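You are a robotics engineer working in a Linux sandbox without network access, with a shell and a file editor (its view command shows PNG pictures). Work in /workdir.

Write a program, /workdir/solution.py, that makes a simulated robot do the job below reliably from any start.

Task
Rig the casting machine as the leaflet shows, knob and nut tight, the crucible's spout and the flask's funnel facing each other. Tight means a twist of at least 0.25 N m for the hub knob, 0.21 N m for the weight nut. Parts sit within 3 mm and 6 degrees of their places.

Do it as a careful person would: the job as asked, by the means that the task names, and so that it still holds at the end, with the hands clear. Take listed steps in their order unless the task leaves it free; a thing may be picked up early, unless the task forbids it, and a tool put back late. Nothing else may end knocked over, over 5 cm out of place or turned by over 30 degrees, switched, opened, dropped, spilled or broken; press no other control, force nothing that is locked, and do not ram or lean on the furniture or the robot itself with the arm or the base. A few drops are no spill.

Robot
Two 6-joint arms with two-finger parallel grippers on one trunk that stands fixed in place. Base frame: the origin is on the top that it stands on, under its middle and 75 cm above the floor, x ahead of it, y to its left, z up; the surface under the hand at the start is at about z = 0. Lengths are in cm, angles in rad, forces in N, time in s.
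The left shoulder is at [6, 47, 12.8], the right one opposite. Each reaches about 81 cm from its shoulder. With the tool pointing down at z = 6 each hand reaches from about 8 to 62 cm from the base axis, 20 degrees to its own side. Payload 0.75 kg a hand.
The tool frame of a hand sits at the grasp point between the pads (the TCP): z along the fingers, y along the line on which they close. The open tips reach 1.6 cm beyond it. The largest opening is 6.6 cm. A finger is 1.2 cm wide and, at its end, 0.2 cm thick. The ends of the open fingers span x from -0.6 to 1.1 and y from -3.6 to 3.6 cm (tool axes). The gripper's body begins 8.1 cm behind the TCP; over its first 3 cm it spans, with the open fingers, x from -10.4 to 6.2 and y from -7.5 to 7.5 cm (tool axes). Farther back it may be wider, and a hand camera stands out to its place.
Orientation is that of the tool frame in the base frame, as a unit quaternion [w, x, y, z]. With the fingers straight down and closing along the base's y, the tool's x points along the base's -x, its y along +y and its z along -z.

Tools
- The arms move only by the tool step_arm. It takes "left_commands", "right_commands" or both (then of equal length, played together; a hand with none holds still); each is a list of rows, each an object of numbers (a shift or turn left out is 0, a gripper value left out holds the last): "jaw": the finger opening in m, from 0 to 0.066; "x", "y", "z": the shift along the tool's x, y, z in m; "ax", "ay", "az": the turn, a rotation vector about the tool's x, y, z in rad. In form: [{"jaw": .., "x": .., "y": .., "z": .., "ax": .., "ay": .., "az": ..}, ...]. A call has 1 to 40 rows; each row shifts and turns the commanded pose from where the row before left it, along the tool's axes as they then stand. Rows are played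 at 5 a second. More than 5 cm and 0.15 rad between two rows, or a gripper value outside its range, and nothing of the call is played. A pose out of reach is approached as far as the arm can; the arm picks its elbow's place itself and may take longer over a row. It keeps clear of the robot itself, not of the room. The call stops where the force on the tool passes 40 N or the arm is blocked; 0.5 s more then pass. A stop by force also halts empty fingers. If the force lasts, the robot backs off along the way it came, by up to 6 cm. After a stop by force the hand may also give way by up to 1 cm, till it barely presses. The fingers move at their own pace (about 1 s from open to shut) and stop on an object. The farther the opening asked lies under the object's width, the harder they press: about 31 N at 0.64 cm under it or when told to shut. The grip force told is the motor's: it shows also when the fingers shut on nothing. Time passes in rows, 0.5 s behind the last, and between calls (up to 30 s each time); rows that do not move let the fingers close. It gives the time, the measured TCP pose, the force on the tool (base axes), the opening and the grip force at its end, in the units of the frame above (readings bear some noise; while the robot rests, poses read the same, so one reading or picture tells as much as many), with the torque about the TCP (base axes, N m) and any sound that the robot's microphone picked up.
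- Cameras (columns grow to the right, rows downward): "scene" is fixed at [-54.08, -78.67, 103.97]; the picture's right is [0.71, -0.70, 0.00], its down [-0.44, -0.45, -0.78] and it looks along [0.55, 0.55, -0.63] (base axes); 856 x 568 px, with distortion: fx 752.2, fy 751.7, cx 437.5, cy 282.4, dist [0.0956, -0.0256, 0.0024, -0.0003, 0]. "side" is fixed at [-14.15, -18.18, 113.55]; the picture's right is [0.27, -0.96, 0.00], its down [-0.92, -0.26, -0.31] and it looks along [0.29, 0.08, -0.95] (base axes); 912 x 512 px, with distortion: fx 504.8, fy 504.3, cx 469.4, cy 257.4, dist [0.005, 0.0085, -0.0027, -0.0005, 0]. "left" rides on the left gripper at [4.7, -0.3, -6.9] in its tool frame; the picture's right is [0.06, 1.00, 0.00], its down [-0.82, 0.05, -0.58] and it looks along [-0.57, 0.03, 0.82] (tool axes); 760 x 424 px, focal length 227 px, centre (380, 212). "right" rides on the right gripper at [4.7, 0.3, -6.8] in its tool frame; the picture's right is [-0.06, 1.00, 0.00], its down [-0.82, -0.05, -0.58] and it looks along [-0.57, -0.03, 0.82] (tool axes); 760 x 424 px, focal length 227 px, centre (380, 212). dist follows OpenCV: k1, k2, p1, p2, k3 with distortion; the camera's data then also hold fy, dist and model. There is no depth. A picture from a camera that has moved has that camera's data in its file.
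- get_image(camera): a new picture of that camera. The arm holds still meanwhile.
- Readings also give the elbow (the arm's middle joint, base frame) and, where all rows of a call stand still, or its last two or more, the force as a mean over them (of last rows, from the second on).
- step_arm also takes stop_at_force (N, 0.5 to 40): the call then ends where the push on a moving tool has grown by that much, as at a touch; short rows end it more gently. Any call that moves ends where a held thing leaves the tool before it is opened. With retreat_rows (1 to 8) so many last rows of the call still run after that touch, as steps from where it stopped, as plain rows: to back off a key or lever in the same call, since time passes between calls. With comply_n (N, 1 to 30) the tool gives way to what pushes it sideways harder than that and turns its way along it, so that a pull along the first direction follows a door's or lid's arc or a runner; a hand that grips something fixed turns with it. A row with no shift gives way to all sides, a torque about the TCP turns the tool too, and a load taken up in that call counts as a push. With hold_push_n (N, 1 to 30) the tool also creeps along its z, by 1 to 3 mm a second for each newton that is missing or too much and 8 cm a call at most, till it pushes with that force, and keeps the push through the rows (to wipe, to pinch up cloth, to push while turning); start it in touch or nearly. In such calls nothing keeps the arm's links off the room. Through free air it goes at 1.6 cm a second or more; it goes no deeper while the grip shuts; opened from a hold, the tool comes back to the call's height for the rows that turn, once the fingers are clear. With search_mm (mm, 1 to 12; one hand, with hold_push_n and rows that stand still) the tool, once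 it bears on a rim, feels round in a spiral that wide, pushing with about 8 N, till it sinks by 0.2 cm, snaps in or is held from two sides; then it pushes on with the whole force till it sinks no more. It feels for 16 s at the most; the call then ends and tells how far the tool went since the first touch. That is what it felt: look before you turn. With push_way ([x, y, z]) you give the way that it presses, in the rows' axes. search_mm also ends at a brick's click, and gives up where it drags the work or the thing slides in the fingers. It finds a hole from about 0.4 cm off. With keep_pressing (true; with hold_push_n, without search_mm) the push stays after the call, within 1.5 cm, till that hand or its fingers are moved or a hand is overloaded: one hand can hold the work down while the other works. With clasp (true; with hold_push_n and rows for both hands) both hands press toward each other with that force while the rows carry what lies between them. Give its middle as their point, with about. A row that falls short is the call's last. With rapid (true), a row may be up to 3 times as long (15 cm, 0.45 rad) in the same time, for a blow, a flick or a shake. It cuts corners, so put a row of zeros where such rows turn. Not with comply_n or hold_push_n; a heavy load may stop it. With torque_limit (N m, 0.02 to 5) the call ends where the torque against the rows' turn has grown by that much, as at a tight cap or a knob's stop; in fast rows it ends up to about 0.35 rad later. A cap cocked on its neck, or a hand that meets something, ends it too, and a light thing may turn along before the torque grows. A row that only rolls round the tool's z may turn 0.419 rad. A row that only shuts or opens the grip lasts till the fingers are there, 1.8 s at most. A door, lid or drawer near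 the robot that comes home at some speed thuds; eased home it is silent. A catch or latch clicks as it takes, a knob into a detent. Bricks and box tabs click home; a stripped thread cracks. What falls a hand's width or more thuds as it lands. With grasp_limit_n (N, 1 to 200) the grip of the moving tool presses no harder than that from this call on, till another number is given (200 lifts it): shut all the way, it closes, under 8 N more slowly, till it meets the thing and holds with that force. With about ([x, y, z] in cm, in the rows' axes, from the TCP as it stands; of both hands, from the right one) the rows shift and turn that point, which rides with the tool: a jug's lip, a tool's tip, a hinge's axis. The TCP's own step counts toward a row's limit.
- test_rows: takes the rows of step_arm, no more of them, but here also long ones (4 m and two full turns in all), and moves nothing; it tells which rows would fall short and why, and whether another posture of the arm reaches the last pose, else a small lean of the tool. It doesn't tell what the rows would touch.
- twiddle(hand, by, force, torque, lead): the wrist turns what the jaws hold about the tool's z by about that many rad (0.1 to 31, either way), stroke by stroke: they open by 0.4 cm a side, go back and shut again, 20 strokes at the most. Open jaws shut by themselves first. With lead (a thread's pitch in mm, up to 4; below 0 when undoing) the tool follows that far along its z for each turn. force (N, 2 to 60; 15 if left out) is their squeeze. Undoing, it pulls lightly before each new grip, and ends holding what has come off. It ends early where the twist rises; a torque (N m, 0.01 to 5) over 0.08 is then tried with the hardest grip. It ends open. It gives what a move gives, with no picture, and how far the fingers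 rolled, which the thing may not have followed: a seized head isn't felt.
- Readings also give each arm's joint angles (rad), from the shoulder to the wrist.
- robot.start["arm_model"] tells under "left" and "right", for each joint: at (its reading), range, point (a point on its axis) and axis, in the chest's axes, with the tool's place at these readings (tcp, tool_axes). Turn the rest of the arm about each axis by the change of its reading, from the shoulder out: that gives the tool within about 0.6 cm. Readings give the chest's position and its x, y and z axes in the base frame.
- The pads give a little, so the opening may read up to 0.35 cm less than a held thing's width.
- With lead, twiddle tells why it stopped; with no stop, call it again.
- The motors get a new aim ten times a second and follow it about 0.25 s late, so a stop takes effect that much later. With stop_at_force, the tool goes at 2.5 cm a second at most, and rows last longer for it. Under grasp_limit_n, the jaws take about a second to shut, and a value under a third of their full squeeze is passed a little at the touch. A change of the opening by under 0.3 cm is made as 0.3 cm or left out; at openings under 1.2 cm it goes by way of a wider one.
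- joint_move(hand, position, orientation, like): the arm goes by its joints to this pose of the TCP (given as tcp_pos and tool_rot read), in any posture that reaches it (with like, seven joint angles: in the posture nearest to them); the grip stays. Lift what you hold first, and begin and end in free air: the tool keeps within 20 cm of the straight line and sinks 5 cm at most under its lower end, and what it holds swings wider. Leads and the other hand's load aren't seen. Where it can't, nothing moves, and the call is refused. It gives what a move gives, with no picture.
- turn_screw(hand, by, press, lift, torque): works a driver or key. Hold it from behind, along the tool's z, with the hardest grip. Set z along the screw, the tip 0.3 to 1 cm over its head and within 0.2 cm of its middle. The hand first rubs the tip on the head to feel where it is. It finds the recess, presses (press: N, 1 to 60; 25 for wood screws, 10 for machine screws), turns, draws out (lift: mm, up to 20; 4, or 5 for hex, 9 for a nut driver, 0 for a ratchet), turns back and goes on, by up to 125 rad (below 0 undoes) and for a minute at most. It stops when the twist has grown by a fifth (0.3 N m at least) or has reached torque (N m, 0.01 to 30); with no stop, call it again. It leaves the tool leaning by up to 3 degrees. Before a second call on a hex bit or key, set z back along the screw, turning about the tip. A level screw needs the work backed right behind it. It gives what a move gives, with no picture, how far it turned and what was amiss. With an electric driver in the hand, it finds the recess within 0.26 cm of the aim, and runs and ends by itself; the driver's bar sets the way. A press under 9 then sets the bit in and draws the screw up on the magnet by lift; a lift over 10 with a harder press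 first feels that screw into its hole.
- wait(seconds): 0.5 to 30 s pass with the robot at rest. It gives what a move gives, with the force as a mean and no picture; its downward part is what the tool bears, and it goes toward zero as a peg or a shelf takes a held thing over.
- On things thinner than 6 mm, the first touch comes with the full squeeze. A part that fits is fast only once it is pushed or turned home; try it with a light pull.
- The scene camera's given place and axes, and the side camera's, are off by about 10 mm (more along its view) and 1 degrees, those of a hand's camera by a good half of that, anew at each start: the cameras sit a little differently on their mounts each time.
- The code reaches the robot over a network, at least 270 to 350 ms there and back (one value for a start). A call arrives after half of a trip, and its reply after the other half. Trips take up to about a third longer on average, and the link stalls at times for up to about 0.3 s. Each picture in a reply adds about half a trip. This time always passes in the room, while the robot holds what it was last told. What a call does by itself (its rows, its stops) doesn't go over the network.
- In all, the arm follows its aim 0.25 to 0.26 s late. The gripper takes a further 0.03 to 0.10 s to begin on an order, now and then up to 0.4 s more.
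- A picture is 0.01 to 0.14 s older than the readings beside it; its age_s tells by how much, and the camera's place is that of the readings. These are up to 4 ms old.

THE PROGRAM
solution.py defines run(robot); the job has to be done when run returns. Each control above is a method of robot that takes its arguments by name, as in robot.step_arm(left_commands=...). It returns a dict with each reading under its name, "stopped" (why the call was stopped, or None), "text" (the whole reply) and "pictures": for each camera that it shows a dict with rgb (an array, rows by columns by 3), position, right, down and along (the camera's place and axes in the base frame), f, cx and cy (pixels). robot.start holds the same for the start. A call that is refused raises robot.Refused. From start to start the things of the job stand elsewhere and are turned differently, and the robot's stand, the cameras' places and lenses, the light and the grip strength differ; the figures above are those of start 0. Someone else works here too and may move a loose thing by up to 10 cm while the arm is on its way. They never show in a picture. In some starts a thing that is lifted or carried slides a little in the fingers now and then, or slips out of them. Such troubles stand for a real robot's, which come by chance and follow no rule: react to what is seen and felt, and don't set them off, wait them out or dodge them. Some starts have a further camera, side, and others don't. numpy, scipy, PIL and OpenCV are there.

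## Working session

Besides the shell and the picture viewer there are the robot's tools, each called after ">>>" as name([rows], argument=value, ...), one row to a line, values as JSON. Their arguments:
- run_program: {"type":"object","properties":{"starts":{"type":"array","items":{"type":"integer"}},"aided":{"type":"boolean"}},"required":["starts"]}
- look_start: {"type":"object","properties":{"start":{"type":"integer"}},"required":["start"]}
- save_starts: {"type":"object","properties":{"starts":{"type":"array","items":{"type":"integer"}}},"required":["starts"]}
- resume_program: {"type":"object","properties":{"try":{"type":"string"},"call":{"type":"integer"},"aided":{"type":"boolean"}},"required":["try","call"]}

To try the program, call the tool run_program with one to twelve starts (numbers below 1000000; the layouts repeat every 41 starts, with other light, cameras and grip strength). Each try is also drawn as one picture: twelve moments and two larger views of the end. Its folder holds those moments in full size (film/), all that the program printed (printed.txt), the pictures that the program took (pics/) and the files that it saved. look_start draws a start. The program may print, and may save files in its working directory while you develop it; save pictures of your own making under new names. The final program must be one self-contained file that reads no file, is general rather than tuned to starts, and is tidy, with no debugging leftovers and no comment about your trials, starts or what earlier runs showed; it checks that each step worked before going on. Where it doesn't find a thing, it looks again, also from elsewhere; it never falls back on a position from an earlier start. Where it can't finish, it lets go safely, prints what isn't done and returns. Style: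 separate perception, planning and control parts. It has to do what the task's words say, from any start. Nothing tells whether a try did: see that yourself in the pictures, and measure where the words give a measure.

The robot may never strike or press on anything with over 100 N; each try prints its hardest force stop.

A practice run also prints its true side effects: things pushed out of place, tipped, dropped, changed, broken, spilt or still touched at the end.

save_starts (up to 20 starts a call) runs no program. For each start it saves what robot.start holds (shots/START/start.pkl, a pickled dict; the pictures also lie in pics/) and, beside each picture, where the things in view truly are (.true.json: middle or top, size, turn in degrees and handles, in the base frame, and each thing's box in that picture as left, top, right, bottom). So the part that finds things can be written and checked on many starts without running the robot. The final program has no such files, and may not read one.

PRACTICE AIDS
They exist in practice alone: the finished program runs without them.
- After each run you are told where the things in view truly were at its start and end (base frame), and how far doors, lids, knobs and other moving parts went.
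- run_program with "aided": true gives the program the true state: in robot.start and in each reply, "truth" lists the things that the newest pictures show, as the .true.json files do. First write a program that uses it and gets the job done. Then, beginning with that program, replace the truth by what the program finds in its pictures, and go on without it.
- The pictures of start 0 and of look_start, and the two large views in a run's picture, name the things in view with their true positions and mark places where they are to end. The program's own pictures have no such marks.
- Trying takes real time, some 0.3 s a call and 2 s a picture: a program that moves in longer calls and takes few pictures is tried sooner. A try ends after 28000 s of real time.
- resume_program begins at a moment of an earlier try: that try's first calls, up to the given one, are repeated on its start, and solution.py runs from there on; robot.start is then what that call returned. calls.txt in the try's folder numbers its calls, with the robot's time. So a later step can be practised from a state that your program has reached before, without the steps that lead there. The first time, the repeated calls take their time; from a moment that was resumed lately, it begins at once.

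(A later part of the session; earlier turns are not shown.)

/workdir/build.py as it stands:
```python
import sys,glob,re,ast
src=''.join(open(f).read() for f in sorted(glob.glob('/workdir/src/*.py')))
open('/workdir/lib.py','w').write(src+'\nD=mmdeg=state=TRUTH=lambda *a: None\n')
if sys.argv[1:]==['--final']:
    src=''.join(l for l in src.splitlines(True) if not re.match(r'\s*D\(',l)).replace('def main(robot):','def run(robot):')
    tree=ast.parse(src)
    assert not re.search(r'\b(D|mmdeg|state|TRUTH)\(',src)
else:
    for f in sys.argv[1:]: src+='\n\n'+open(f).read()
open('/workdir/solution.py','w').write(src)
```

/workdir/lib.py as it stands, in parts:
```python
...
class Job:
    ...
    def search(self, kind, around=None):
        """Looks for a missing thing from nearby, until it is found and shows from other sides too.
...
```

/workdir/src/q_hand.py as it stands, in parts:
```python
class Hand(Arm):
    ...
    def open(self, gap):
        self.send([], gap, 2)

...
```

>>> run_program(starts=[98,155,120,126,153,156], aided=true)

```text
start 98: the program ran to its end; ended at 1755 s after 796 calls; force stops 0; side effects: none; picture: runs/049_start98/film.png
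truly, at the start (base frame, cm): casting arm middle [47.2, 9.6, 4.0], turned 99.0 degrees; thick washer middle [15.7, -3.6, 0.4], turned 99.0 degrees; counterweight middle [36.9, 42.6, 0.7], turned 177.0 degrees; counterweight middle [31.6, 18.5, 0.7], turned 169.0 degrees; counterweight middle [23.9, 18.3, 1.5], turned 128.0 degrees; stop rod middle [45.5, 37.0, 6.0], turned -90.0 degrees; flask cradle middle [32.1, -5.2, 1.4], turned 169.0 degrees; plaster flask middle [44.6, -12.7, 2.5], turned 26.0 degrees; crucible carriage middle [19.7, -35.0, 0.9], turned -123.0 degrees; crucible middle [15.9, -23.0, 1.9], turned -153.0 degrees; hub knob middle [30.0, 50.0, 1.1], turned -36.0 degrees; weight nut middle [58.9, 32.4, 0.8], turned 5.0 degrees; flask chock middle [34.5, -18.0, 1.2], turned -90.0 degrees; arm rest middle [23.0, 6.5, 0.6], turned -90.0 degrees; weight board middle [35.5, 33.5, 1.5], turned -90.0 degrees; stepped stick middle [37.0, -46.5, 8.0], turned -90.0 degrees
truly, at the end (base frame, cm): casting arm middle [37.5, 4.7, 9.9], turned -90.0 degrees; thick washer middle [37.5, 6.5, 7.8], turned 148.0 degrees; counterweight middle [37.5, 18.0, 9.5], turned -102.0 degrees; counterweight middle [37.6, 18.0, 10.9], turned -141.0 degrees; counterweight middle [37.6, 18.1, 8.1], turned -35.0 degrees; stop rod middle [45.5, 37.0, 6.0], turned -90.0 degrees; flask cradle middle [32.1, -5.2, 1.4], turned 169.0 degrees; plaster flask middle [47.9, -22.9, 2.5], turned 1.0 degrees; crucible carriage middle [19.7, -35.0, 0.9], turned -123.0 degrees; crucible middle [15.9, -23.0, 1.9], turned -153.0 degrees; hub knob middle [37.5, 6.5, 9.3], turned 169.0 degrees; weight nut middle [37.5, 18.0, 12.4], turned -30.0 degrees; stepped stick middle [37.0, -46.5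, 8.0], turned -90.0 degrees; end knob middle [29.5, -46.5, 2.0], turned -90.0 degrees; stick board middle [33.5, -46.5, 1.0], turned -90.0 degrees; weight board middle [35.5, 33.5, 1.5], turned -90.0 degrees
Not mounted: carriage, cradle, flask, crucible, stop rod
calls 796 cpu 58 MB 270

start 155: the program ran to its end; ended at 1990 s after 868 calls; force stops 0; side effects: none; picture: runs/049_start155/film.png
truly, at the start (base frame, cm): casting arm middle [28.2, 2.6, 4.5], turned -75.0 degrees; thick washer middle [47.1, 12.3, 0.4], turned 56.0 degrees; counterweight middle [58.2, 34.1, 0.7], turned -150.0 degrees; counterweight middle [9.8, 34.3, 0.7], turned -24.0 degrees; counterweight middle [47.0, 19.8, 0.7], turned -111.0 degrees; stop rod middle [45.1, 37.5, 6.0], turned -90.0 degrees; flask cradle middle [18.6, -30.2, 1.4], turned -28.0 degrees; plaster flask middle [20.5, -19.4, 2.5], turned 53.0 degrees; crucible carriage middle [50.4, -22.9, 0.9], turned 160.0 degrees; crucible middle [48.2, -32.6, 1.9], turned -92.0 degrees; hub knob middle [39.2, 21.1, 1.1], turned 1.0 degrees; weight nut middle [58.9, 41.8, 0.8], turned 117.0 degrees; flask chock middle [34.5, -18.0, 1.2], turned -90.0 degrees; arm rest middle [23.7, 1.9, 0.6], turned -89.0 degrees; casting machine leaflet middle [61.9, 6.5, 13.3], turned -90.0 degrees; weight board middle [35.1, 34.1, 1.5], turned -90.0 degrees
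truly, at the end (base frame, cm): casting arm middle [37.5, 4.7, 9.9], turned -90.0 degrees; thick washer middle [37.5, 6.5, 7.8], turned 136.0 degrees; counterweight middle [37.6, 18.0, 9.5], turned 91.0 degrees; counterweight middle [37.6, 18.0, 10.9], turned 79.0 degrees; counterweight middle [37.6, 18.0, 8.1], turned -67.0 degrees; stop rod middle [45.1, 37.5, 6.0], turned -90.0 degrees; flask cradle middle [18.6, -30.2, 1.4], turned -28.0 degrees; plaster flask middle [20.5, -19.4, 2.5], turned 53.0 degrees; crucible carriage middle [50.4, -22.9, 0.9], turned 160.0 degrees; crucible middle [48.2, -32.6, 1.9], turned -92.0 degrees; hub knob middle [37.5, 6.5, 9.3], turned 50.0 degrees; weight nut middle [37.6, 18.0, 12.4], turned 175.0 degrees; stepped stick middle [37.0, -46.5, 8.0], turned -90.0 degrees; end knob middle [29.5, -46.5, 2.0], turned -90.0 degrees; stick board middle [33.5, -46.5, 1.0], turned -90.0 degrees; weight board middle [35.1, 34.1, 1.5], turned -90.0 degrees
Not mounted: carriage, cradle, flask, crucible, stop rod
calls 868 cpu 69 MB 266

start 120: the program ran to its end; ended at 1822 s after 791 calls; force stops 0; side effects: none; picture: runs/049_start120/film.png
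truly, at the start (base frame, cm): casting arm middle [25.0, 1.5, 3.7], turned -95.0 degrees; thick washer middle [48.5, 11.6, 0.4], turned -82.0 degrees; counterweight middle [31.6, 47.5, 0.7], turned 38.0 degrees; counterweight middle [34.0, 26.0, 1.6], turned 70.0 degrees; counterweight middle [54.9, 30.0, 0.7], turned 88.0 degrees; stop rod middle [46.3, 36.7, 6.0], turned -89.0 degrees; flask cradle middle [20.4, -31.1, 1.4], turned -112.0 degrees; plaster flask middle [41.4, -9.3, 2.5], turned 48.0 degrees; crucible carriage middle [4.7, -10.1, 0.9], turned 175.0 degrees; crucible middle [35.0, -34.6, 1.9], turned 134.0 degrees; hub knob middle [44.5, 19.0, 1.1], turned -159.0 degrees; weight nut middle [14.6, 23.3, 0.8], turned 158.0 degrees; flask chock middle [34.5, -18.0, 1.2], turned -90.0 degrees; arm rest middle [20.2, 3.2, 0.6], turned -96.0 degrees; casting machine leaflet middle [62.2, -0.2, 13.3], turned -90.0 degrees; weight board middle [36.4, 33.0, 1.5], turned -89.0 degrees
truly, at the end (base frame, cm): casting arm middle [37.5, 4.7, 9.9], turned -89.0 degrees; thick washer middle [37.5, 6.5, 7.8], turned -22.0 degrees; counterweight middle [37.3, 18.0, 8.1], turned -90.0 degrees; counterweight middle [37.3, 18.0, 10.9], turned -99.0 degrees; counterweight middle [37.3, 18.0, 9.5], turned -35.0 degrees; stop rod middle [46.3, 36.7, 6.0], turned -89.0 degrees; flask cradle middle [20.4, -31.1, 1.4], turned -112.0 degrees; plaster flask middle [47.1, -31.0, 2.5], turned 45.0 degrees; crucible carriage middle [4.7, -10.1, 0.9], turned 175.0 degrees; crucible middle [35.0, -34.6, 1.9], turned 134.0 degrees; hub knob middle [37.5, 6.5, 9.3], turned -128.0 degrees; weight nut middle [37.3, 18.0, 12.4], turned -141.0 degrees; stepped stick middle [37.0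, -46.5, 8.0], turned -90.0 degrees; end knob middle [29.5, -46.5, 2.0], turned -90.0 degrees; stick board middle [33.5, -46.5, 1.0], turned -90.0 degrees; weight board middle [36.4, 33.0, 1.5], turned -89.0 degrees
Trouble: the left arm was held up (stopped in row 6 (left hand): the held thing left the tool; the commanded pose is now the measured one)
Not mounted: carriage, cradle, flask, crucible, stop rod
calls 791 cpu 62 MB 276

start 126: the program ran to its end; ended at 1750 s after 795 calls; force stops 0; side effects: none; picture: runs/049_start126/film.png
truly, at the start (base frame, cm): casting arm middle [23.5, -11.2, 4.3], turned 96.0 degrees; thick washer middle [45.4, 8.2, 0.4], turned 155.0 degrees; counterweight middle [15.9, 29.1, 0.7], turned 102.0 degrees; counterweight middle [53.7, 21.5, 0.7], turned 81.0 degrees; counterweight middle [33.2, 11.0, 0.7], turned -56.0 degrees; stop rod middle [46.5, 26.7, 6.0], turned -93.0 degrees; flask cradle middle [35.2, -40.4, 1.4], turned -20.0 degrees; plaster flask middle [44.1, -23.3, 2.5], turned -73.0 degrees; crucible carriage middle [13.0, -31.6, 0.9], turned -89.0 degrees; crucible middle [43.4, -10.5, 1.9], turned -180.0 degrees; hub knob middle [44.6, 36.7, 1.1], turned 81.0 degrees; weight nut middle [23.6, 12.3, 0.8], turned 36.0 degrees; flask chock middle [34.5, -28.0, 1.2], turned -90.0 degrees; arm rest middle [26.8, -5.6, 0.6], turned -69.0 degrees; weight board middle [36.3, 23.7, 1.5], turned -93.0 degrees; casting machine leaflet middle [61.9, -5.0, 13.3], turned -91.0 degrees
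truly, at the end (base frame, cm): casting arm middle [37.5, -5.3, 9.9], turned -90.0 degrees; thick washer middle [37.5, -3.6, 7.8], turned -127.0 degrees; counterweight middle [37.5, 8.0, 8.1], turned 64.0 degrees; counterweight middle [37.6, 7.9, 10.9], turned -96.0 degrees; counterweight middle [37.6, 7.9, 9.5], turned -58.0 degrees; stop rod middle [46.5, 26.7, 6.0], turned -93.0 degrees; flask cradle middle [35.2, -40.4, 1.4], turned -20.0 degrees; plaster flask middle [44.1, -23.3, 2.5], turned -73.0 degrees; crucible carriage middle [13.0, -31.6, 0.9], turned -89.0 degrees; crucible middle [43.4, -10.5, 1.9], turned -180.0 degrees; hub knob middle [37.5, -3.5, 9.3], turned 87.0 degrees; weight nut middle [37.6, 8.0, 12.4], turned -1.0 degrees; stepped stick middle [37.0, -56.5, 8.0], turned -90.0 degrees; end knob middle [29.5, -56.5, 2.0], turned -90.0 degrees; stick board middle [33.5, -56.5, 1.0], turned -90.0 degrees; flask chock middle [34.5, -28.0, 1.2], turned -90.0 degrees
Not mounted: carriage, cradle, flask, crucible, stop rod
calls 795 cpu 54 MB 281

start 153: the program ran to its end; ended at 1643 s after 756 calls; force stops 0; side effects: none; picture: runs/049_start153/film.png
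truly, at the start (base frame, cm): casting arm middle [12.2, 5.7, 4.3], turned 81.0 degrees; thick washer middle [35.5, 32.4, 1.4], turned -160.0 degrees; counterweight middle [42.9, 34.6, 1.7], turned -169.0 degrees; counterweight middle [28.7, 22.3, 0.7], turned -155.0 degrees; counterweight middle [53.7, 42.2, 0.7], turned 170.0 degrees; stop rod middle [40.5, 42.0, 6.0], turned -90.0 degrees; flask cradle middle [17.8, -20.0, 1.4], turned -103.0 degrees; plaster flask middle [38.4, 20.5, 2.5], turned 145.0 degrees; crucible carriage middle [28.9, -21.3, 0.9], turned 99.0 degrees; crucible middle [48.9, -17.0, 1.9], turned 22.0 degrees; hub knob middle [14.0, 28.2, 1.1], turned 95.0 degrees; weight nut middle [30.3, 51.1, 0.8], turned -119.0 degrees; flask chock middle [29.5, -13.0, 1.2], turned -90.0 degrees; casting machine leaflet middle [56.9, 11.5, 13.3], turned -90.0 degrees; arm rest middle [14.3, 10.5, 0.6], turned -80.0 degrees; stepped stick middle [32.0, -41.5, 8.0], turned -90.0 degrees
truly, at the end (base frame, cm): casting arm middle [32.5, 9.7, 9.9], turned -90.0 degrees; thick washer middle [32.5, 11.5, 7.8], turned 156.0 degrees; counterweight middle [32.5, 23.1, 9.5], turned -157.0 degrees; counterweight middle [32.6, 23.0, 10.9], turned 84.0 degrees; counterweight middle [32.6, 23.0, 8.1], turned -112.0 degrees; stop rod middle [40.5, 42.0, 6.0], turned -90.0 degrees; flask cradle middle [17.8, -20.0, 1.4], turned -103.0 degrees; plaster flask middle [20.6, -9.3, 2.5], turned 44.0 degrees; crucible carriage middle [28.9, -21.3, 0.9], turned 99.0 degrees; crucible middle [48.9, -17.0, 1.9], turned 22.0 degrees; hub knob middle [32.5, 11.5, 9.3], turned 92.0 degrees; weight nut middle [32.5, 23.0, 12.4], turned 14.0 degrees; stepped stick middle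 [32.0, -41.5, 8.0], turned -90.0 degrees; end knob middle [24.5, -41.5, 2.0], turned -90.0 degrees; stick board middle [28.5, -41.5, 1.0], turned -90.0 degrees; weight board middle [30.5, 38.5, 1.5], turned -90.0 degrees
Not mounted: carriage, cradle, flask, crucible, stop rod
calls 756 cpu 51 MB 268

start 156: the program ran to its end; ended at 1670 s after 761 calls; force stops 0; side effects: none; picture: runs/049_start156/film.png
truly, at the start (base frame, cm): casting arm middle [23.0, -12.8, 4.9], turned -87.0 degrees; thick washer middle [12.4, 20.0, 0.4], turned 163.0 degrees; counterweight middle [31.6, 28.4, 1.7], turned -17.0 degrees; counterweight middle [28.0, 8.5, 0.7], turned -114.0 degrees; counterweight middle [38.0, 38.3, 0.7], turned 74.0 degrees; stop rod middle [45.5, 27.0, 6.0], turned -90.0 degrees; flask cradle middle [41.7, -32.4, 1.4], turned 175.0 degrees; plaster flask middle [44.0, -40.5, 2.5], turned -176.0 degrees; crucible carriage middle [22.0, -44.5, 0.9], turned -155.0 degrees; crucible middle [33.7, -19.0, 1.9], turned 148.0 degrees; hub knob middle [43.0, 3.2, 1.1], turned 86.0 degrees; weight nut middle [9.4, 10.2, 0.8], turned 86.0 degrees; flask chock middle [34.5, -28.0, 1.2], turned -90.0 degrees; arm rest middle [24.9, -10.3, 0.6], turned -88.0 degrees; stepped stick middle [37.0, -56.5, 8.0], turned -90.0 degrees; weight board middle [35.5, 23.5, 1.5], turned -90.0 degrees
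truly, at the end (base frame, cm): casting arm middle [37.5, -5.3, 9.9], turned -90.0 degrees; thick washer middle [37.5, -3.5, 7.8], turned -114.0 degrees; counterweight middle [37.6, 8.0, 10.9], turned 47.0 degrees; counterweight middle [37.6, 8.0, 8.1], turned 68.0 degrees; counterweight middle [37.6, 8.0, 9.5], turned 142.0 degrees; stop rod middle [45.5, 27.0, 6.0], turned -90.0 degrees; flask cradle middle [41.7, -32.4, 1.4], turned 175.0 degrees; plaster flask middle [44.0, -40.5, 2.5], turned -176.0 degrees; crucible carriage middle [22.0, -44.5, 0.9], turned -155.0 degrees; crucible middle [58.3, -40.3, 1.9], turned 0.0 degrees; hub knob middle [37.5, -3.5, 9.3], turned -6.0 degrees; weight nut middle [37.6, 8.0, 12.4], turned 119.0 degrees; stepped stick middle [37.0, -56.5, 8.0], turned -90.0 degrees; end knob middle [29.5, -56.5, 2.0], turned -90.0 degrees; stick board middle [33.5, -56.5, 1.0], turned -90.0 degrees; flask chock middle [34.5, -28.0, 1.2], turned -90.0 degrees
Not mounted: carriage, cradle, flask, crucible, stop rod
calls 761 cpu 54 MB 284
```

```bash
cd /workdir && cat > /tmp/tq.py <<'E'
import re,glob,sys
for d in sorted(glob.glob('runs/%s_*'%sys.argv[1])):
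    print(d); seq=[]; cur=[]
    def flush():
        global seq,cur
        if seq: print('   T',' '.join(seq[-13:]))
        if cur: print('   U',' '.join(cur))
        seq=[];cur=[]
    for l in open(d+'/log.txt'):
        if '] twist' in l:
            if cur: flush()
            m=re.search(r'twist (\S+) gap (\S+) .*Tz (\S+) j5 \S+ (stopped in row \d+)?',l)
            seq.append('[%s %s %s]'%(m[1],m[2],'stop'+m[4][14:] if m[4] else m[3]))
        elif 'regrip height' in l:
            m=re.search(r"\], (-?[\d.]+), \d+\)",l); seq.append(m[1][:-2] if m else '?')
        elif 'placed hub' in l or 'placed weight nut' in l:
            m=re.search(r"\], (-?[\d.]+), \d+\)",l); seq.append('end '+m[1]); flush()
        elif 'MEAS' in l and 'stop' not in l:
            m=re.search(r'(-?\d\.\d\d) (-?[\d.]+) \[.*\] (\S+)',l)
            if not cur: y0=float(m[3])
            cur.append('%d/%d'%(-100*float(m[1]),(float(m[3])-y0+180)%360-180))
    flush()
E
python3 /tmp/tq.py 049
```

```text
runs/049_start120
   T [0.12 3.90/21 0.07] 157 [0.12 3.84/21 0.07] -145 [0.12 3.60/21 0.09] -88 [0.12 3.82/21 stop 5] -112 [0.45 3.62/19 0.40] -125 [0.45 3.88/21 stop 4] -128 -97
   U 4/0 13/0 20/0 27/0 38/1 38/2 33/3 26/5 25/6 23/8 23/9 18/11 16/12 20/14 16/15 20/17 14/18 13/19 9/21 14/22 12/24 10/25 10/27 10/28 11/29 12/31
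   T [0.12 3.62/21 stop 3] -111 [0.45 3.62/19 0.46] -125 [0.45 3.62/20 0.47] -128 [0.40 3.89/21 stop 3] end -128.0
   T [0.12 2.92/21 0.05] -101 [0.12 2.71/21 0.07] -33 [0.12 2.85/21 stop 13] -117 [0.41 2.71/21 0.30] -132 [0.41 2.71/21 0.39] -136 [0.36 2.72/21 stop 21] -139 -131
   U 30/0 31/1 27/1 26/2 28/2 25/3 30/3 23/4 22/4 23/5 16/5 21/5 20/6 17/6 19/6 17/7 17/7 17/7 16/7 13/8 9/8 13/8 10/8 10/8 7/8 -6/8
   T [0.12 2.73/21 stop 2] -136 [0.41 2.72/21 stop 11] end -141.0
runs/049_start126
   T [0.12 3.62/20 0.05] -30 [0.12 3.81/21 0.01] 26 [0.12 3.90/21 0.06] 83 [0.12 3.58/21 0.07] 150 [0.12 3.81/21 stop 8] 102 [0.45 3.58/21 stop 10] 88 125
   U 36/0 40/2 31/3 30/5 28/6 26/7 22/9 23/10 16/12 15/13 20/15 16/16 10/18 16/20 11/21 13/22 11/24 10/25 10/27 9/28 8/30 12/31 8/33 10/34 8/36 10/37
   T [0.12 3.65/17 stop 6] 106 [0.45 3.65/21 stop 14] end 86.0
   T [0.12 2.91/21 0.06] 70 [0.12 2.72/21 0.08] 140 [0.12 2.85/21 stop 18] 21 [0.41 2.72/21 0.34] 6 [0.41 2.72/21 0.40] 2 [0.36 2.72/21 stop 20] 0 6
   U 31/0 24/0 24/0 22/1 19/1 26/2 19/2 23/2 22/3 21/3 18/3 17/4 15/4 13/4 15/4 12/5 14/5 10/5 8/5 8/5 4/5 5/5 0/5 -2/5 -3/5 -3/5
   T [0.12 2.88/21 stop 2] 6 [0.41 2.88/21 0.06] 1 [0.41 2.78/21 -0.08] 0 [0.36 2.72/22 0.08] 0 [0.31 2.72/21 0.36] -1 [0.31 2.72/21 stop 20] end -1.0
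runs/049_start153
   T [0.12 3.67/30 0.05] 95 [0.12 3.88/33 0.08] 151 [0.12 3.88/33 0.02] -152 [0.12 3.60/31 0.07] -91 [0.12 3.77/33 stop 25] 104 [0.45 3.57/31 stop 20] 93 130
   U 38/0 34/1 30/3 28/4 26/6 34/7 20/9 16/10 16/12 10/13 14/15 16/16 12/18 13/19 13/20 10/22 11/24 10/25 13/27 4/28 8/29 7/30 10/32 9/34 8/35 6/36
   T [0.12 3.67/33 stop 4] 105 [0.45 3.88/33 stop 10] end 92.0
   T [0.12 2.69/33 0.07] 12 [0.12 2.82/33 0.06] 66 [0.12 2.89/34 0.06] 122 [0.12 2.69/33 stop 15] 39 [0.41 2.86/33 0.12] 18 [0.41 2.69/33 stop 4] 15 52
   U 34/0 25/2 31/3 28/4 23/6 24/7 20/9 23/10 18/12 15/14 19/15 17/16 18/18 16/19 18/21 15/22 15/23 10/25 13/27 10/28 11/30 10/31 12/32 16/34 10/35 7/37
   T [0.12 2.72/33 stop 3] 37 [0.41 2.69/33 0.36] 20 [0.41 2.69/33 0.42] 15 [0.36 2.69/32 stop 20] end 14.0
runs/049_start155
   T [0.12 3.90/20 0.07] -112 [0.12 3.63/16 stop 30] 64 [0.45 3.72/16 0.05] 53 [0.45 3.67/17 0.02] 50 [0.40 3.60/20 0.37] 49 [0.35 3.60/20 stop 20] 49 87
   U 39/0 30/2 28/3 25/5 26/6 19/8 19/10 18/11 14/12 15/14 16/15 14/17 13/19 10/20 12/21 9/23 8/24 8/26 7/28 10/29 10/30 11/32 8/33 7/35 8/36 6/38
   T [0.12 3.80/20 stop 5] 62 [0.45 3.61/18 0.43] 52 [0.45 3.63/19 0.47] 51 [0.40 3.67/20 0.39] 50 [0.35 3.61/18 stop 15] end 50.0
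   T [0.12 2.92/20 0.07] -106 [0.12 2.72/20 stop 11] -158 [0.41 2.76/20 0.00] -168 [0.41 2.73/20 0.15] -171 [0.36 2.70/20 0.27] -174 [0.31 2.72/19 stop 21] -178 -172
   U 24/0 26/0 26/1 26/1 25/2 24/2 19/3 18/3 16/3 12/4 16/4 16/4 15/5 10/5 13/5 13/5 12/5 6/6 5/6 7/6 5/6 5/6 3/6 -1/6 -8/5 -5/5
   T -174 [0.41 2.92/20 0.15] 177 [0.41 2.57/20 0.13] 176 [0.36 2.30/20 0.29] 176 [0.31 2.79/20 0.00] 175 [0.31 2.72/20 0.18] 175 [0.28 2.72/20 stop 21] end 175.0
runs/049_start156
   T [0.12 3.74/31 0.06] -130 [0.12 3.59/31 0.11] -76 [0.12 3.84/31 0.05] -20 [0.12 3.86/31 0.05] 38 [0.12 3.61/28 stop 7] 5 [0.45 3.57/31 stop 11] -8 29
   U 36/0 38/2 40/3 31/4 27/6 26/7 23/9 23/10 17/12 21/13 14/15 11/16 12/18 14/19 10/21 11/22 8/24 7/25 7/27 13/28 10/30 11/31 8/32 5/34 3/36 7/37
   T [0.12 3.86/31 stop 4] 9 [0.45 3.59/31 stop 11] end -7.0
   T [0.12 2.71/31 0.03] -137 [0.12 2.81/31 0.06] -83 [0.12 2.90/31 0.07] -25 [0.12 2.71/30 stop 32] 141 [0.41 2.90/30 0.22] 119 [0.41 2.71/31 stop 4] 117 154
   U 42/0 37/2 32/3 24/5 22/6 22/8 19/9 21/11 16/12 16/13 10/15 17/16 11/18 12/19 11/21 11/22 9/24 14/25 12/27 9/28 13/29 12/31 13/33 8/34 6/35 9/37
   T [0.12 2.71/31 stop 6] 140 [0.41 2.81/31 stop 15] end 119.0
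runs/049_start98
   T [0.12 3.86/20 0.06] 74 [0.12 3.61/19 0.05] 132 [0.12 3.80/19 0.07] -173 [0.12 3.91/20 0.10] -116 [0.12 3.84/19 stop 10] -176 [0.45 3.77/20 stop 10] 169 -153
   U 33/0 30/2 25/3 25/5 22/6 24/7 18/9 19/10 19/12 14/13 14/15 13/16 13/18 13/19 8/21 8/22 10/24 6/25 9/27 8/28 8/30 7/31 13/32 7/34 8/35 9/37
   T [0.12 3.61/20 stop 5] -177 [0.45 3.80/20 stop 11] end 168.0
   T [0.12 2.92/20 0.02] -12 [0.12 2.71/20 0.04] 53 [0.12 2.85/20 stop 10] -9 [0.41 2.71/20 0.41] -28 [0.41 2.76/20 0.43] -29 [0.36 2.71/20 stop 18] -30 -24
   U 31/0 26/0 31/1 26/1 22/1 28/2 22/2 23/2 26/3 22/3 22/3 21/4 15/4 17/4 14/5 16/5 11/5 13/5 10/5 10/5 10/5 8/5 7/5 3/5 3/5 -4/5
   T [0.12 2.71/20 stop 5] -24 [0.41 2.71/20 0.41] -28 [0.41 2.76/20 0.30] -29 [0.36 2.71/20 stop 17] end -30.0
```

```bash
cd /workdir && python3 build.py x_dev.py
```

```text
(no output)
```

>>> run_program(starts=[160,161,162,164,165,166,167,168], aided=true)

```text
start 160: the program ran to its end; ended at 2536 s after 1066 calls; force stops 0; side effects: none; picture: runs/050_start160/film.png
truly, at the start (base frame, cm): casting arm middle [21.6, -1.1, 3.7], turned 96.0 degrees; thick washer middle [28.3, 33.4, 0.4], turned -152.0 degrees; counterweight middle [31.3, 6.7, 0.7], turned 165.0 degrees; counterweight middle [55.6, 20.8, 0.7], turned 112.0 degrees; counterweight middle [40.7, -10.3, 0.7], turned 122.0 degrees; stop rod middle [40.5, 27.0, 6.0], turned -90.0 degrees; flask cradle middle [32.5, -15.4, 1.4], turned -134.0 degrees; plaster flask middle [44.9, 1.2, 2.5], turned 85.0 degrees; crucible carriage middle [6.5, -31.1, 0.9], turned -82.0 degrees; crucible middle [16.0, -25.1, 1.9], turned -83.0 degrees; hub knob middle [6.2, 27.4, 1.1], turned -177.0 degrees;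 weight nut middle [4.7, 9.1, 0.8], turned 59.0 degrees; flask chock middle [29.5, -28.0, 1.2], turned -90.0 degrees; casting machine leaflet middle [56.7, -5.7, 13.3], turned -89.0 degrees; weight board middle [30.5, 23.5, 1.5], turned -90.0 degrees; arm rest middle [17.0, -4.2, 0.6], turned -85.0 degrees
truly, at the end (base frame, cm): casting arm middle [32.5, -5.3, 9.9], turned -90.0 degrees; thick washer middle [32.5, -3.5, 7.8], turned -175.0 degrees; counterweight middle [32.5, 8.0, 8.1], turned -35.0 degrees; counterweight middle [32.5, 8.0, 9.5], turned 48.0 degrees; counterweight middle [32.5, 8.0, 10.9], turned -23.0 degrees; stop rod middle [28.9, -8.7, 5.8], turned -26.0 degrees; flask cradle middle [32.5, -17.6, 8.8], turned -90.0 degrees; plaster flask middle [32.5, -17.6, 11.0], turned -90.0 degrees; crucible carriage middle [32.4, -10.7, 8.3], turned 90.0 degrees; crucible middle [32.4, -11.4, 10.1], turned -90.0 degrees; hub knob middle [32.5, -3.5, 9.3], turned 21.0 degrees; weight nut middle [32.5, 8.0, 12.4], turned -101.0 degrees; stepped stick middle [32.0, -56.5, 8.0], turned -90.0 degrees; end knob middle [24.5, -56.5, 2.0], turned -90.0 degrees; stick board middle [28.5, -56.5, 1.0], turned -90.0 degrees; flask chock middle [29.5, -28.0, 1.2], turned -90.0 degrees
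Trouble: the carriage does not show in the fingers
The machine is rigged.
calls 1066 cpu 100 MB 326

start 161: the program ran to its end; ended at 2046 s after 889 calls; force stops 0; side effects: none; picture: runs/050_start161/film.png
truly, at the start (base frame, cm): casting arm middle [25.0, 1.5, 3.7], turned -95.0 degrees; thick washer middle [48.5, 11.6, 0.4], turned -82.0 degrees; counterweight middle [31.6, 47.5, 0.7], turned 38.0 degrees; counterweight middle [34.0, 26.0, 1.6], turned 70.0 degrees; counterweight middle [54.9, 30.0, 0.7], turned 88.0 degrees; stop rod middle [46.3, 36.7, 6.0], turned -89.0 degrees; flask cradle middle [20.4, -31.1, 1.4], turned -112.0 degrees; plaster flask middle [41.4, -9.3, 2.5], turned 48.0 degrees; crucible carriage middle [4.7, -10.1, 0.9], turned 175.0 degrees; crucible middle [35.0, -34.6, 1.9], turned 134.0 degrees; hub knob middle [44.5, 19.0, 1.1], turned -159.0 degrees; weight nut middle [14.6, 23.3, 0.8], turned 158.0 degrees; flask chock middle [34.5, -18.0, 1.2], turned -90.0 degrees; arm rest middle [20.2, 3.2, 0.6], turned -96.0 degrees; casting machine leaflet middle [62.2, -0.2, 13.3], turned -90.0 degrees; weight board middle [36.4, 33.0, 1.5], turned -89.0 degrees
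truly, at the end (base frame, cm): casting arm middle [37.5, 4.7, 9.9], turned -90.0 degrees; thick washer middle [37.5, 6.5, 7.8], turned -23.0 degrees; counterweight middle [37.6, 18.0, 9.5], turned 85.0 degrees; counterweight middle [37.6, 18.0, 10.9], turned 112.0 degrees; counterweight middle [37.6, 18.0, 8.1], turned -22.0 degrees; stop rod middle [33.9, 1.2, 5.8], turned -115.0 degrees; flask cradle middle [37.5, -7.7, 8.7], turned -91.0 degrees; plaster flask middle [37.5, -7.8, 11.0], turned -91.0 degrees; crucible carriage middle [37.6, -0.6, 8.3], turned -90.0 degrees; crucible middle [37.6, -1.3, 10.1], turned -90.0 degrees; hub knob middle [37.5, 6.5, 9.3], turned -114.0 degrees; weight nut middle [37.5, 18.0, 12.4], turned -168.0 degrees; stepped stick middle [37.0, -46.5, 8.0], turned -90.0 degrees; end knob middle [29.5, -46.5, 2.0], turned -90.0 degrees; stick board middle [33.5, -46.5, 1.0], turned -90.0 degrees; weight board middle [36.3, 33.0, 1.5], turned -88.0 degrees
The machine is rigged.
calls 889 cpu 65 MB 268

start 162: the program ran to its end; ended at 2251 s after 953 calls; force stops 0; side effects: none; picture: runs/050_start162/film.png
truly, at the start (base frame, cm): casting arm middle [23.0, 16.5, 4.9], turned -90.0 degrees; thick washer middle [29.4, 24.6, 0.4], turned 90.0 degrees; counterweight middle [44.2, 29.2, 0.7], turned 37.0 degrees; counterweight middle [6.4, 20.7, 0.7], turned -56.0 degrees; counterweight middle [50.1, 54.9, 0.7], turned 129.0 degrees; stop rod middle [45.5, 47.0, 6.0], turned -90.0 degrees; flask cradle middle [31.0, -23.5, 1.4], turned -17.0 degrees; plaster flask middle [35.9, 2.9, 2.5], turned 171.0 degrees; crucible carriage middle [46.0, 0.8, 0.9], turned -146.0 degrees; crucible middle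 [8.0, -15.9, 1.9], turned 121.0 degrees; hub knob middle [15.1, 26.4, 1.1], turned -175.0 degrees; weight nut middle [31.6, 31.9, 0.8], turned 66.0 degrees; flask chock middle [34.5, -8.0, 1.2], turned -90.0 degrees; arm rest middle [23.0, 16.5, 0.6], turned -90.0 degrees; casting machine leaflet middle [61.9, 16.5, 13.3], turned -90.0 degrees; stepped stick middle [37.0, -36.5, 8.0], turned -90.0 degrees
truly, at the end (base frame, cm): casting arm middle [37.5, 14.7, 9.9], turned -90.0 degrees; thick washer middle [37.4, 16.5, 7.8], turned 67.0 degrees; counterweight middle [37.5, 27.9, 9.5], turned -82.0 degrees; counterweight middle [37.5, 27.9, 10.9], turned 148.0 degrees; counterweight middle [37.5, 28.0, 8.1], turned 6.0 degrees; stop rod middle [33.9, 11.3, 5.8], turned -124.0 degrees; flask cradle middle [37.6, 2.2, 8.7], turned -90.0 degrees; plaster flask middle [37.6, 2.1, 11.0], turned -90.0 degrees; crucible carriage middle [37.6, 9.2, 8.3], turned 91.0 degrees; crucible middle [37.6, 8.5, 10.1], turned -90.0 degrees; hub knob middle [37.5, 16.5, 9.3], turned 154.0 degrees; weight nut middle [37.5, 28.0, 12.4], turned -74.0 degrees; stepped stick middle [37.0, -36.5, 8.0], turned -90.0 degrees; end knob middle [29.5, -36.5, 2.0], turned -90.0 degrees; weight board middle [35.4, 43.4, 1.5], turned -90.0 degrees; stick board middle [33.5, -36.5, 1.0], turned -90.0 degrees
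Trouble: the left arm was held up (stopped in row 35 (left hand): the held thing left the tool; the commanded pose is now the measured one)
Trouble: the right arm was held up (stopped in row 16 (right hand): the held thing left the tool; the commanded pose is now the measured one)
The machine is rigged.
calls 953 cpu 84 MB 287

start 164: the program ran to its end; ended at 2068 s after 894 calls; force stops 0; side effects: none; picture: runs/050_start164/film.png
truly, at the start (base frame, cm): casting arm middle [30.5, -2.2, 4.9], turned -170.0 degrees; thick washer middle [45.6, 34.0, 1.4], turned 72.0 degrees; counterweight middle [30.8, 18.3, 0.7], turned -105.0 degrees; counterweight middle [13.7, 21.7, 0.7], turned -9.0 degrees; counterweight middle [38.4, 37.1, 1.7], turned 7.0 degrees; stop rod middle [44.2, 39.7, 6.0], turned -97.0 degrees; flask cradle middle [2.3, -12.3, 1.4], turned -60.0 degrees; plaster flask middle [27.4, -14.1, 2.5], turned -104.0 degrees; crucible carriage middle [46.3, -34.6, 0.9], turned 40.0 degrees; crucible middle [43.9, -16.0, 1.9], turned 21.0 degrees; hub knob middle [28.8, 30.5, 1.5], turned 110.0 degrees; weight nut middle [30.4, 10.9, 1.2], turned 88.0 degrees; flask chock middle [34.5, -18.0, 1.2], turned -90.0 degrees; arm rest middle [21.9, 5.7, 0.6], turned -82.0 degrees; casting machine leaflet middle [61.4, -1.6, 13.3], turned -90.0 degrees; weight board middle [33.8, 37.5, 1.5], turned -97.0 degrees
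truly, at the end (base frame, cm): casting arm middle [37.5, 4.7, 9.9], turned -90.0 degrees; thick washer middle [37.5, 6.5, 7.8], turned 111.0 degrees; counterweight middle [37.5, 18.0, 10.9], turned -173.0 degrees; counterweight middle [37.5, 18.0, 9.5], turned -67.0 degrees; counterweight middle [37.6, 18.0, 8.1], turned 38.0 degrees; stop rod middle [33.9, 1.3, 5.8], turned -129.0 degrees; flask cradle middle [37.6, -7.6, 8.7], turned 90.0 degrees; plaster flask middle [37.6, -7.7, 11.0], turned -90.0 degrees; crucible carriage middle [37.5, -0.6, 8.3], turned 90.0 degrees; crucible middle [37.5, -1.3, 10.1], turned -90.0 degrees; hub knob middle [37.5, 6.5, 9.3], turned -86.0 degrees; weight nut middle [37.5, 18.0, 12.4], turned -119.0 degrees; stepped stick middle [37.0, -46.5, 8.0], turned -90.0 degrees; end knob middle [29.5, -46.5, 2.0], turned -90.0 degrees; stick board middle [33.5, -46.5, 1.0], turned -90.0 degrees; weight board middle [33.8, 37.5, 1.5], turned -97.0 degrees
The machine is rigged.
calls 894 cpu 67 MB 263

start 165: the program ran to its end; ended at 2485 s after 1065 calls; force stops 0; side effects: none; picture: runs/050_start165/film.png
truly, at the start (base frame, cm): casting arm middle [19.5, -11.1, 4.4], turned 63.0 degrees; thick washer middle [26.0, 35.2, 0.4], turned -73.0 degrees; counterweight middle [14.5, 22.8, 0.7], turned 4.0 degrees; counterweight middle [45.9, 21.1, 1.7], turned -7.0 degrees; counterweight middle [24.9, 18.1, 1.7], turned 104.0 degrees; stop rod middle [45.5, 27.0, 6.0], turned -90.0 degrees; flask cradle middle [23.0, -34.8, 1.4], turned -120.0 degrees; plaster flask middle [43.6, -23.1, 2.5], turned -138.0 degrees; crucible carriage middle [46.6, -32.4, 0.9], turned -70.0 degrees; crucible middle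 [45.6, -12.6, 1.9], turned -52.0 degrees; hub knob middle [32.4, 34.8, 1.1], turned -3.0 degrees; weight nut middle [41.4, 41.0, 0.8], turned -110.0 degrees; weight board middle [35.5, 23.5, 1.5], turned -90.0 degrees; flask chock middle [34.5, -28.0, 1.2], turned -90.0 degrees; arm rest middle [23.1, -11.1, 0.6], turned -102.0 degrees; casting machine leaflet middle [61.9, -3.5, 13.3], turned -90.0 degrees
truly, at the end (base frame, cm): casting arm middle [37.5, -5.3, 9.9], turned -90.0 degrees; thick washer middle [37.5, -3.5, 7.8], turned -8.0 degrees; counterweight middle [37.6, 8.0, 9.5], turned -52.0 degrees; counterweight middle [37.7, 8.0, 10.9], turned -25.0 degrees; counterweight middle [37.6, 8.1, 8.1], turned -9.0 degrees; stop rod middle [33.9, -8.7, 5.8], turned -2.0 degrees; flask cradle middle [37.4, -17.6, 8.7], turned -91.0 degrees; plaster flask middle [37.4, -17.7, 11.0], turned -91.0 degrees; crucible carriage middle [37.4, -10.6, 8.3], turned 89.0 degrees; crucible middle [37.4, -11.4, 10.1], turned -93.0 degrees; hub knob middle [37.5, -3.5, 9.3], turned 24.0 degrees; weight nut middle [37.6, 8.0, 12.4], turned 28.0 degrees; stepped stick middle [37.0, -56.5, 8.0], turned -90.0 degrees; end knob middle [29.5, -56.5, 2.0], turned -90.0 degrees; stick board middle [33.5, -56.5, 1.0], turned -90.0 degrees; flask chock middle [34.5, -28.0, 1.2], turned -90.0 degrees
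Trouble: the right arm was held up (stopped in row 5 (right hand): the held thing left the tool; the commanded pose is now the measured one)
Trouble: the right arm was held up (stopped in row 8 (right hand): the held thing left the tool; the commanded pose is now the measured one)
The machine is rigged.
calls 1065 cpu 92 MB 287

start 166: the program ran to its end; ended at 2030 s after 893 calls; force stops 0; side effects: none; picture: runs/050_start166/film.png
truly, at the start (base frame, cm): casting arm middle [11.4, 16.0, 3.7], turned 94.0 degrees; thick washer middle [49.0, 46.4, 0.4], turned 100.0 degrees; counterweight middle [27.7, 28.2, 0.7], turned 51.0 degrees; counterweight middle [23.9, 20.6, 0.7], turned 171.0 degrees; counterweight middle [19.8, 39.2, 1.7], turned -164.0 degrees; stop rod middle [40.5, 42.0, 6.0], turned -90.0 degrees; flask cradle middle [31.8, -3.4, 1.4], turned -123.0 degrees; plaster flask middle [26.8, -29.7, 2.5], turned -139.0 degrees; crucible carriage middle [9.2, -18.9, 0.9], turned 34.0 degrees; crucible middle [42.0, -21.8, 1.9], turned -82.0 degrees; hub knob middle [41.9, 21.1, 1.1], turned -110.0 degrees; weight nut middle [39.5, 27.7, 0.8], turned 51.0 degrees; weight board middle [30.5, 38.5, 1.5], turned -90.0 degrees; flask chock middle [29.5, -13.0, 1.2], turned -90.0 degrees; casting machine leaflet middle [56.9, 11.5, 13.3], turned -90.0 degrees; arm rest middle [15.8, 16.1, 0.6], turned -86.0 degrees
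truly, at the end (base frame, cm): casting arm middle [32.5, 9.7, 9.9], turned -91.0 degrees; thick washer middle [32.5, 11.6, 7.8], turned 36.0 degrees; counterweight middle [32.6, 23.0, 9.5], turned -161.0 degrees; counterweight middle [32.5, 23.1, 8.1], turned 35.0 degrees; counterweight middle [32.6, 23.0, 10.9], turned -153.0 degrees; stop rod middle [28.9, 6.3, 5.8], turned -122.0 degrees; flask cradle middle [32.3, -2.7, 8.8], turned -90.0 degrees; plaster flask middle [32.3, -2.7, 11.0], turned -90.0 degrees; crucible carriage middle [32.5, 4.4, 8.3], turned -90.0 degrees; crucible middle [32.4, 3.7, 10.1], turned -91.0 degrees; hub knob middle [32.5, 11.5, 9.3], turned 88.0 degrees; weight nut middle [32.6, 23.0, 12.4], turned -2.0 degrees; stepped stick middle [32.0, -41.5, 8.0], turned -90.0 degrees; end knob middle [24.5, -41.5, 2.0], turned -90.0 degrees; stick board middle [28.5, -41.5, 1.0], turned -90.0 degrees; weight board middle [30.4, 38.5, 1.5], turned -90.0 degrees
The machine is rigged.
calls 893 cpu 64 MB 277

start 167: the program ran to its end; ended at 2166 s after 949 calls; force stops 0; side effects: none; picture: runs/050_start167/film.png
truly, at the start (base frame, cm): casting arm middle [23.5, -11.2, 4.3], turned 96.0 degrees; thick washer middle [45.4, 8.2, 0.4], turned 155.0 degrees; counterweight middle [15.9, 29.1, 0.7], turned 102.0 degrees; counterweight middle [53.7, 21.5, 0.7], turned 81.0 degrees; counterweight middle [33.2, 11.0, 0.7], turned -56.0 degrees; stop rod middle [46.5, 26.7, 6.0], turned -93.0 degrees; flask cradle middle [35.2, -40.4, 1.4], turned -20.0 degrees; plaster flask middle [44.1, -23.3, 2.5], turned -73.0 degrees; crucible carriage middle [13.0, -31.6, 0.9], turned -89.0 degrees; crucible middle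 [43.4, -10.5, 1.9], turned -180.0 degrees; hub knob middle [44.6, 36.7, 1.1], turned 81.0 degrees; weight nut middle [23.6, 12.3, 0.8], turned 36.0 degrees; flask chock middle [34.5, -28.0, 1.2], turned -90.0 degrees; arm rest middle [26.8, -5.6, 0.6], turned -69.0 degrees; weight board middle [36.3, 23.7, 1.5], turned -93.0 degrees; casting machine leaflet middle [61.9, -5.0, 13.3], turned -91.0 degrees
truly, at the end (base frame, cm): casting arm middle [37.5, -5.3, 9.9], turned -90.0 degrees; thick washer middle [37.5, -3.5, 7.8], turned 164.0 degrees; counterweight middle [37.6, 8.0, 8.1], turned 93.0 degrees; counterweight middle [37.6, 8.0, 10.9], turned -114.0 degrees; counterweight middle [37.5, 8.1, 9.5], turned -157.0 degrees; stop rod middle [33.9, -8.7, 5.8], turned -9.0 degrees; flask cradle middle [37.5, -17.6, 8.7], turned -90.0 degrees; plaster flask middle [37.5, -17.7, 11.0], turned -90.0 degrees; crucible carriage middle [37.5, -10.6, 8.3], turned 91.0 degrees; crucible middle [37.5, -11.3, 10.1], turned -90.0 degrees; hub knob middle [37.5, -3.5, 9.3], turned 123.0 degrees; weight nut middle [37.6, 8.0, 12.4], turned -77.0 degrees; stepped stick middle [37.0, -56.5, 8.0], turned -90.0 degrees; end knob middle [29.5, -56.5, 2.0], turned -90.0 degrees; stick board middle [33.5, -56.5, 1.0], turned -90.0 degrees; flask chock middle [34.5, -28.0, 1.2], turned -90.0 degrees
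Trouble: the left arm was held up (stopped in row 12 (left hand): the held thing left the tool; the commanded pose is now the measured one)
Trouble: the right arm has no free way
The machine is rigged.
calls 949 cpu 76 MB 286

start 168: the program ran to its end; ended at 2063 s after 909 calls; force stops 0; side effects: none; picture: runs/050_start168/film.png
truly, at the start (base frame, cm): casting arm middle [17.6, -4.1, 4.9], turned -73.0 degrees; thick washer middle [41.4, 5.0, 0.4], turned -89.0 degrees; counterweight middle [40.1, 12.7, 0.7], turned 25.0 degrees; counterweight middle [8.7, 31.9, 0.7], turned -91.0 degrees; counterweight middle [36.4, 44.6, 0.7], turned -136.0 degrees; stop rod middle [40.5, 32.0, 6.0], turned -90.0 degrees; flask cradle middle [30.8, -41.9, 1.4], turned 81.0 degrees; plaster flask middle [40.1, -11.2, 2.5], turned 0.0 degrees; crucible carriage middle [19.4, -28.3, 0.9], turned 94.0 degrees; crucible middle [38.0, -21.6, 1.9], turned 32.0 degrees; hub knob middle [36.3, 26.4, 2.1], turned -171.0 degrees; weight nut middle [19.6, 29.9, 1.8], turned 177.0 degrees; flask chock middle [29.5, -23.0, 1.2], turned -90.0 degrees; stepped stick middle [32.0, -51.5, 8.0], turned -90.0 degrees; weight board middle [30.5, 28.5, 1.5], turned -90.0 degrees; end knob middle [24.5, -51.5, 2.0], turned -90.0 degrees
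truly, at the end (base frame, cm): casting arm middle [32.6, -0.3, 9.9], turned -89.0 degrees; thick washer middle [32.5, 1.5, 7.8], turned -51.0 degrees; counterweight middle [32.4, 13.0, 9.5], turned -80.0 degrees; counterweight middle [32.4, 13.0, 10.9], turned 100.0 degrees; counterweight middle [32.5, 13.0, 8.1], turned -98.0 degrees; stop rod middle [28.9, -3.7, 5.8], turned 60.0 degrees; flask cradle middle [32.8, -12.6, 8.7], turned 91.0 degrees; plaster flask middle [32.8, -12.5, 11.0], turned -89.0 degrees; crucible carriage middle [32.6, -5.6, 8.3], turned -89.0 degrees; crucible middle [32.6, -6.3, 10.1], turned -89.0 degrees; hub knob middle [32.5, 1.5, 9.3], turned 60.0 degrees; weight nut middle [32.4, 13.0, 12.4], turned 12.0 degrees; stepped stick middle [32.0, -51.5, 8.0], turned -90.0 degrees; end knob middle [24.5, -51.5, 2.0], turned -90.0 degrees; stick board middle [28.5, -51.5, 1.0], turned -90.0 degrees; weight board middle [30.4, 28.5, 1.5], turned -90.0 degrees
Trouble: the left arm was held up (stopped in row 11 (left hand): the held thing left the tool; the commanded pose is now the measured one)
Trouble: the right arm was held up (stopped in row 7 (right hand): the held thing left the tool; the commanded pose is now the measured one)
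The machine is rigged.
calls 909 cpu 73 MB 285
```

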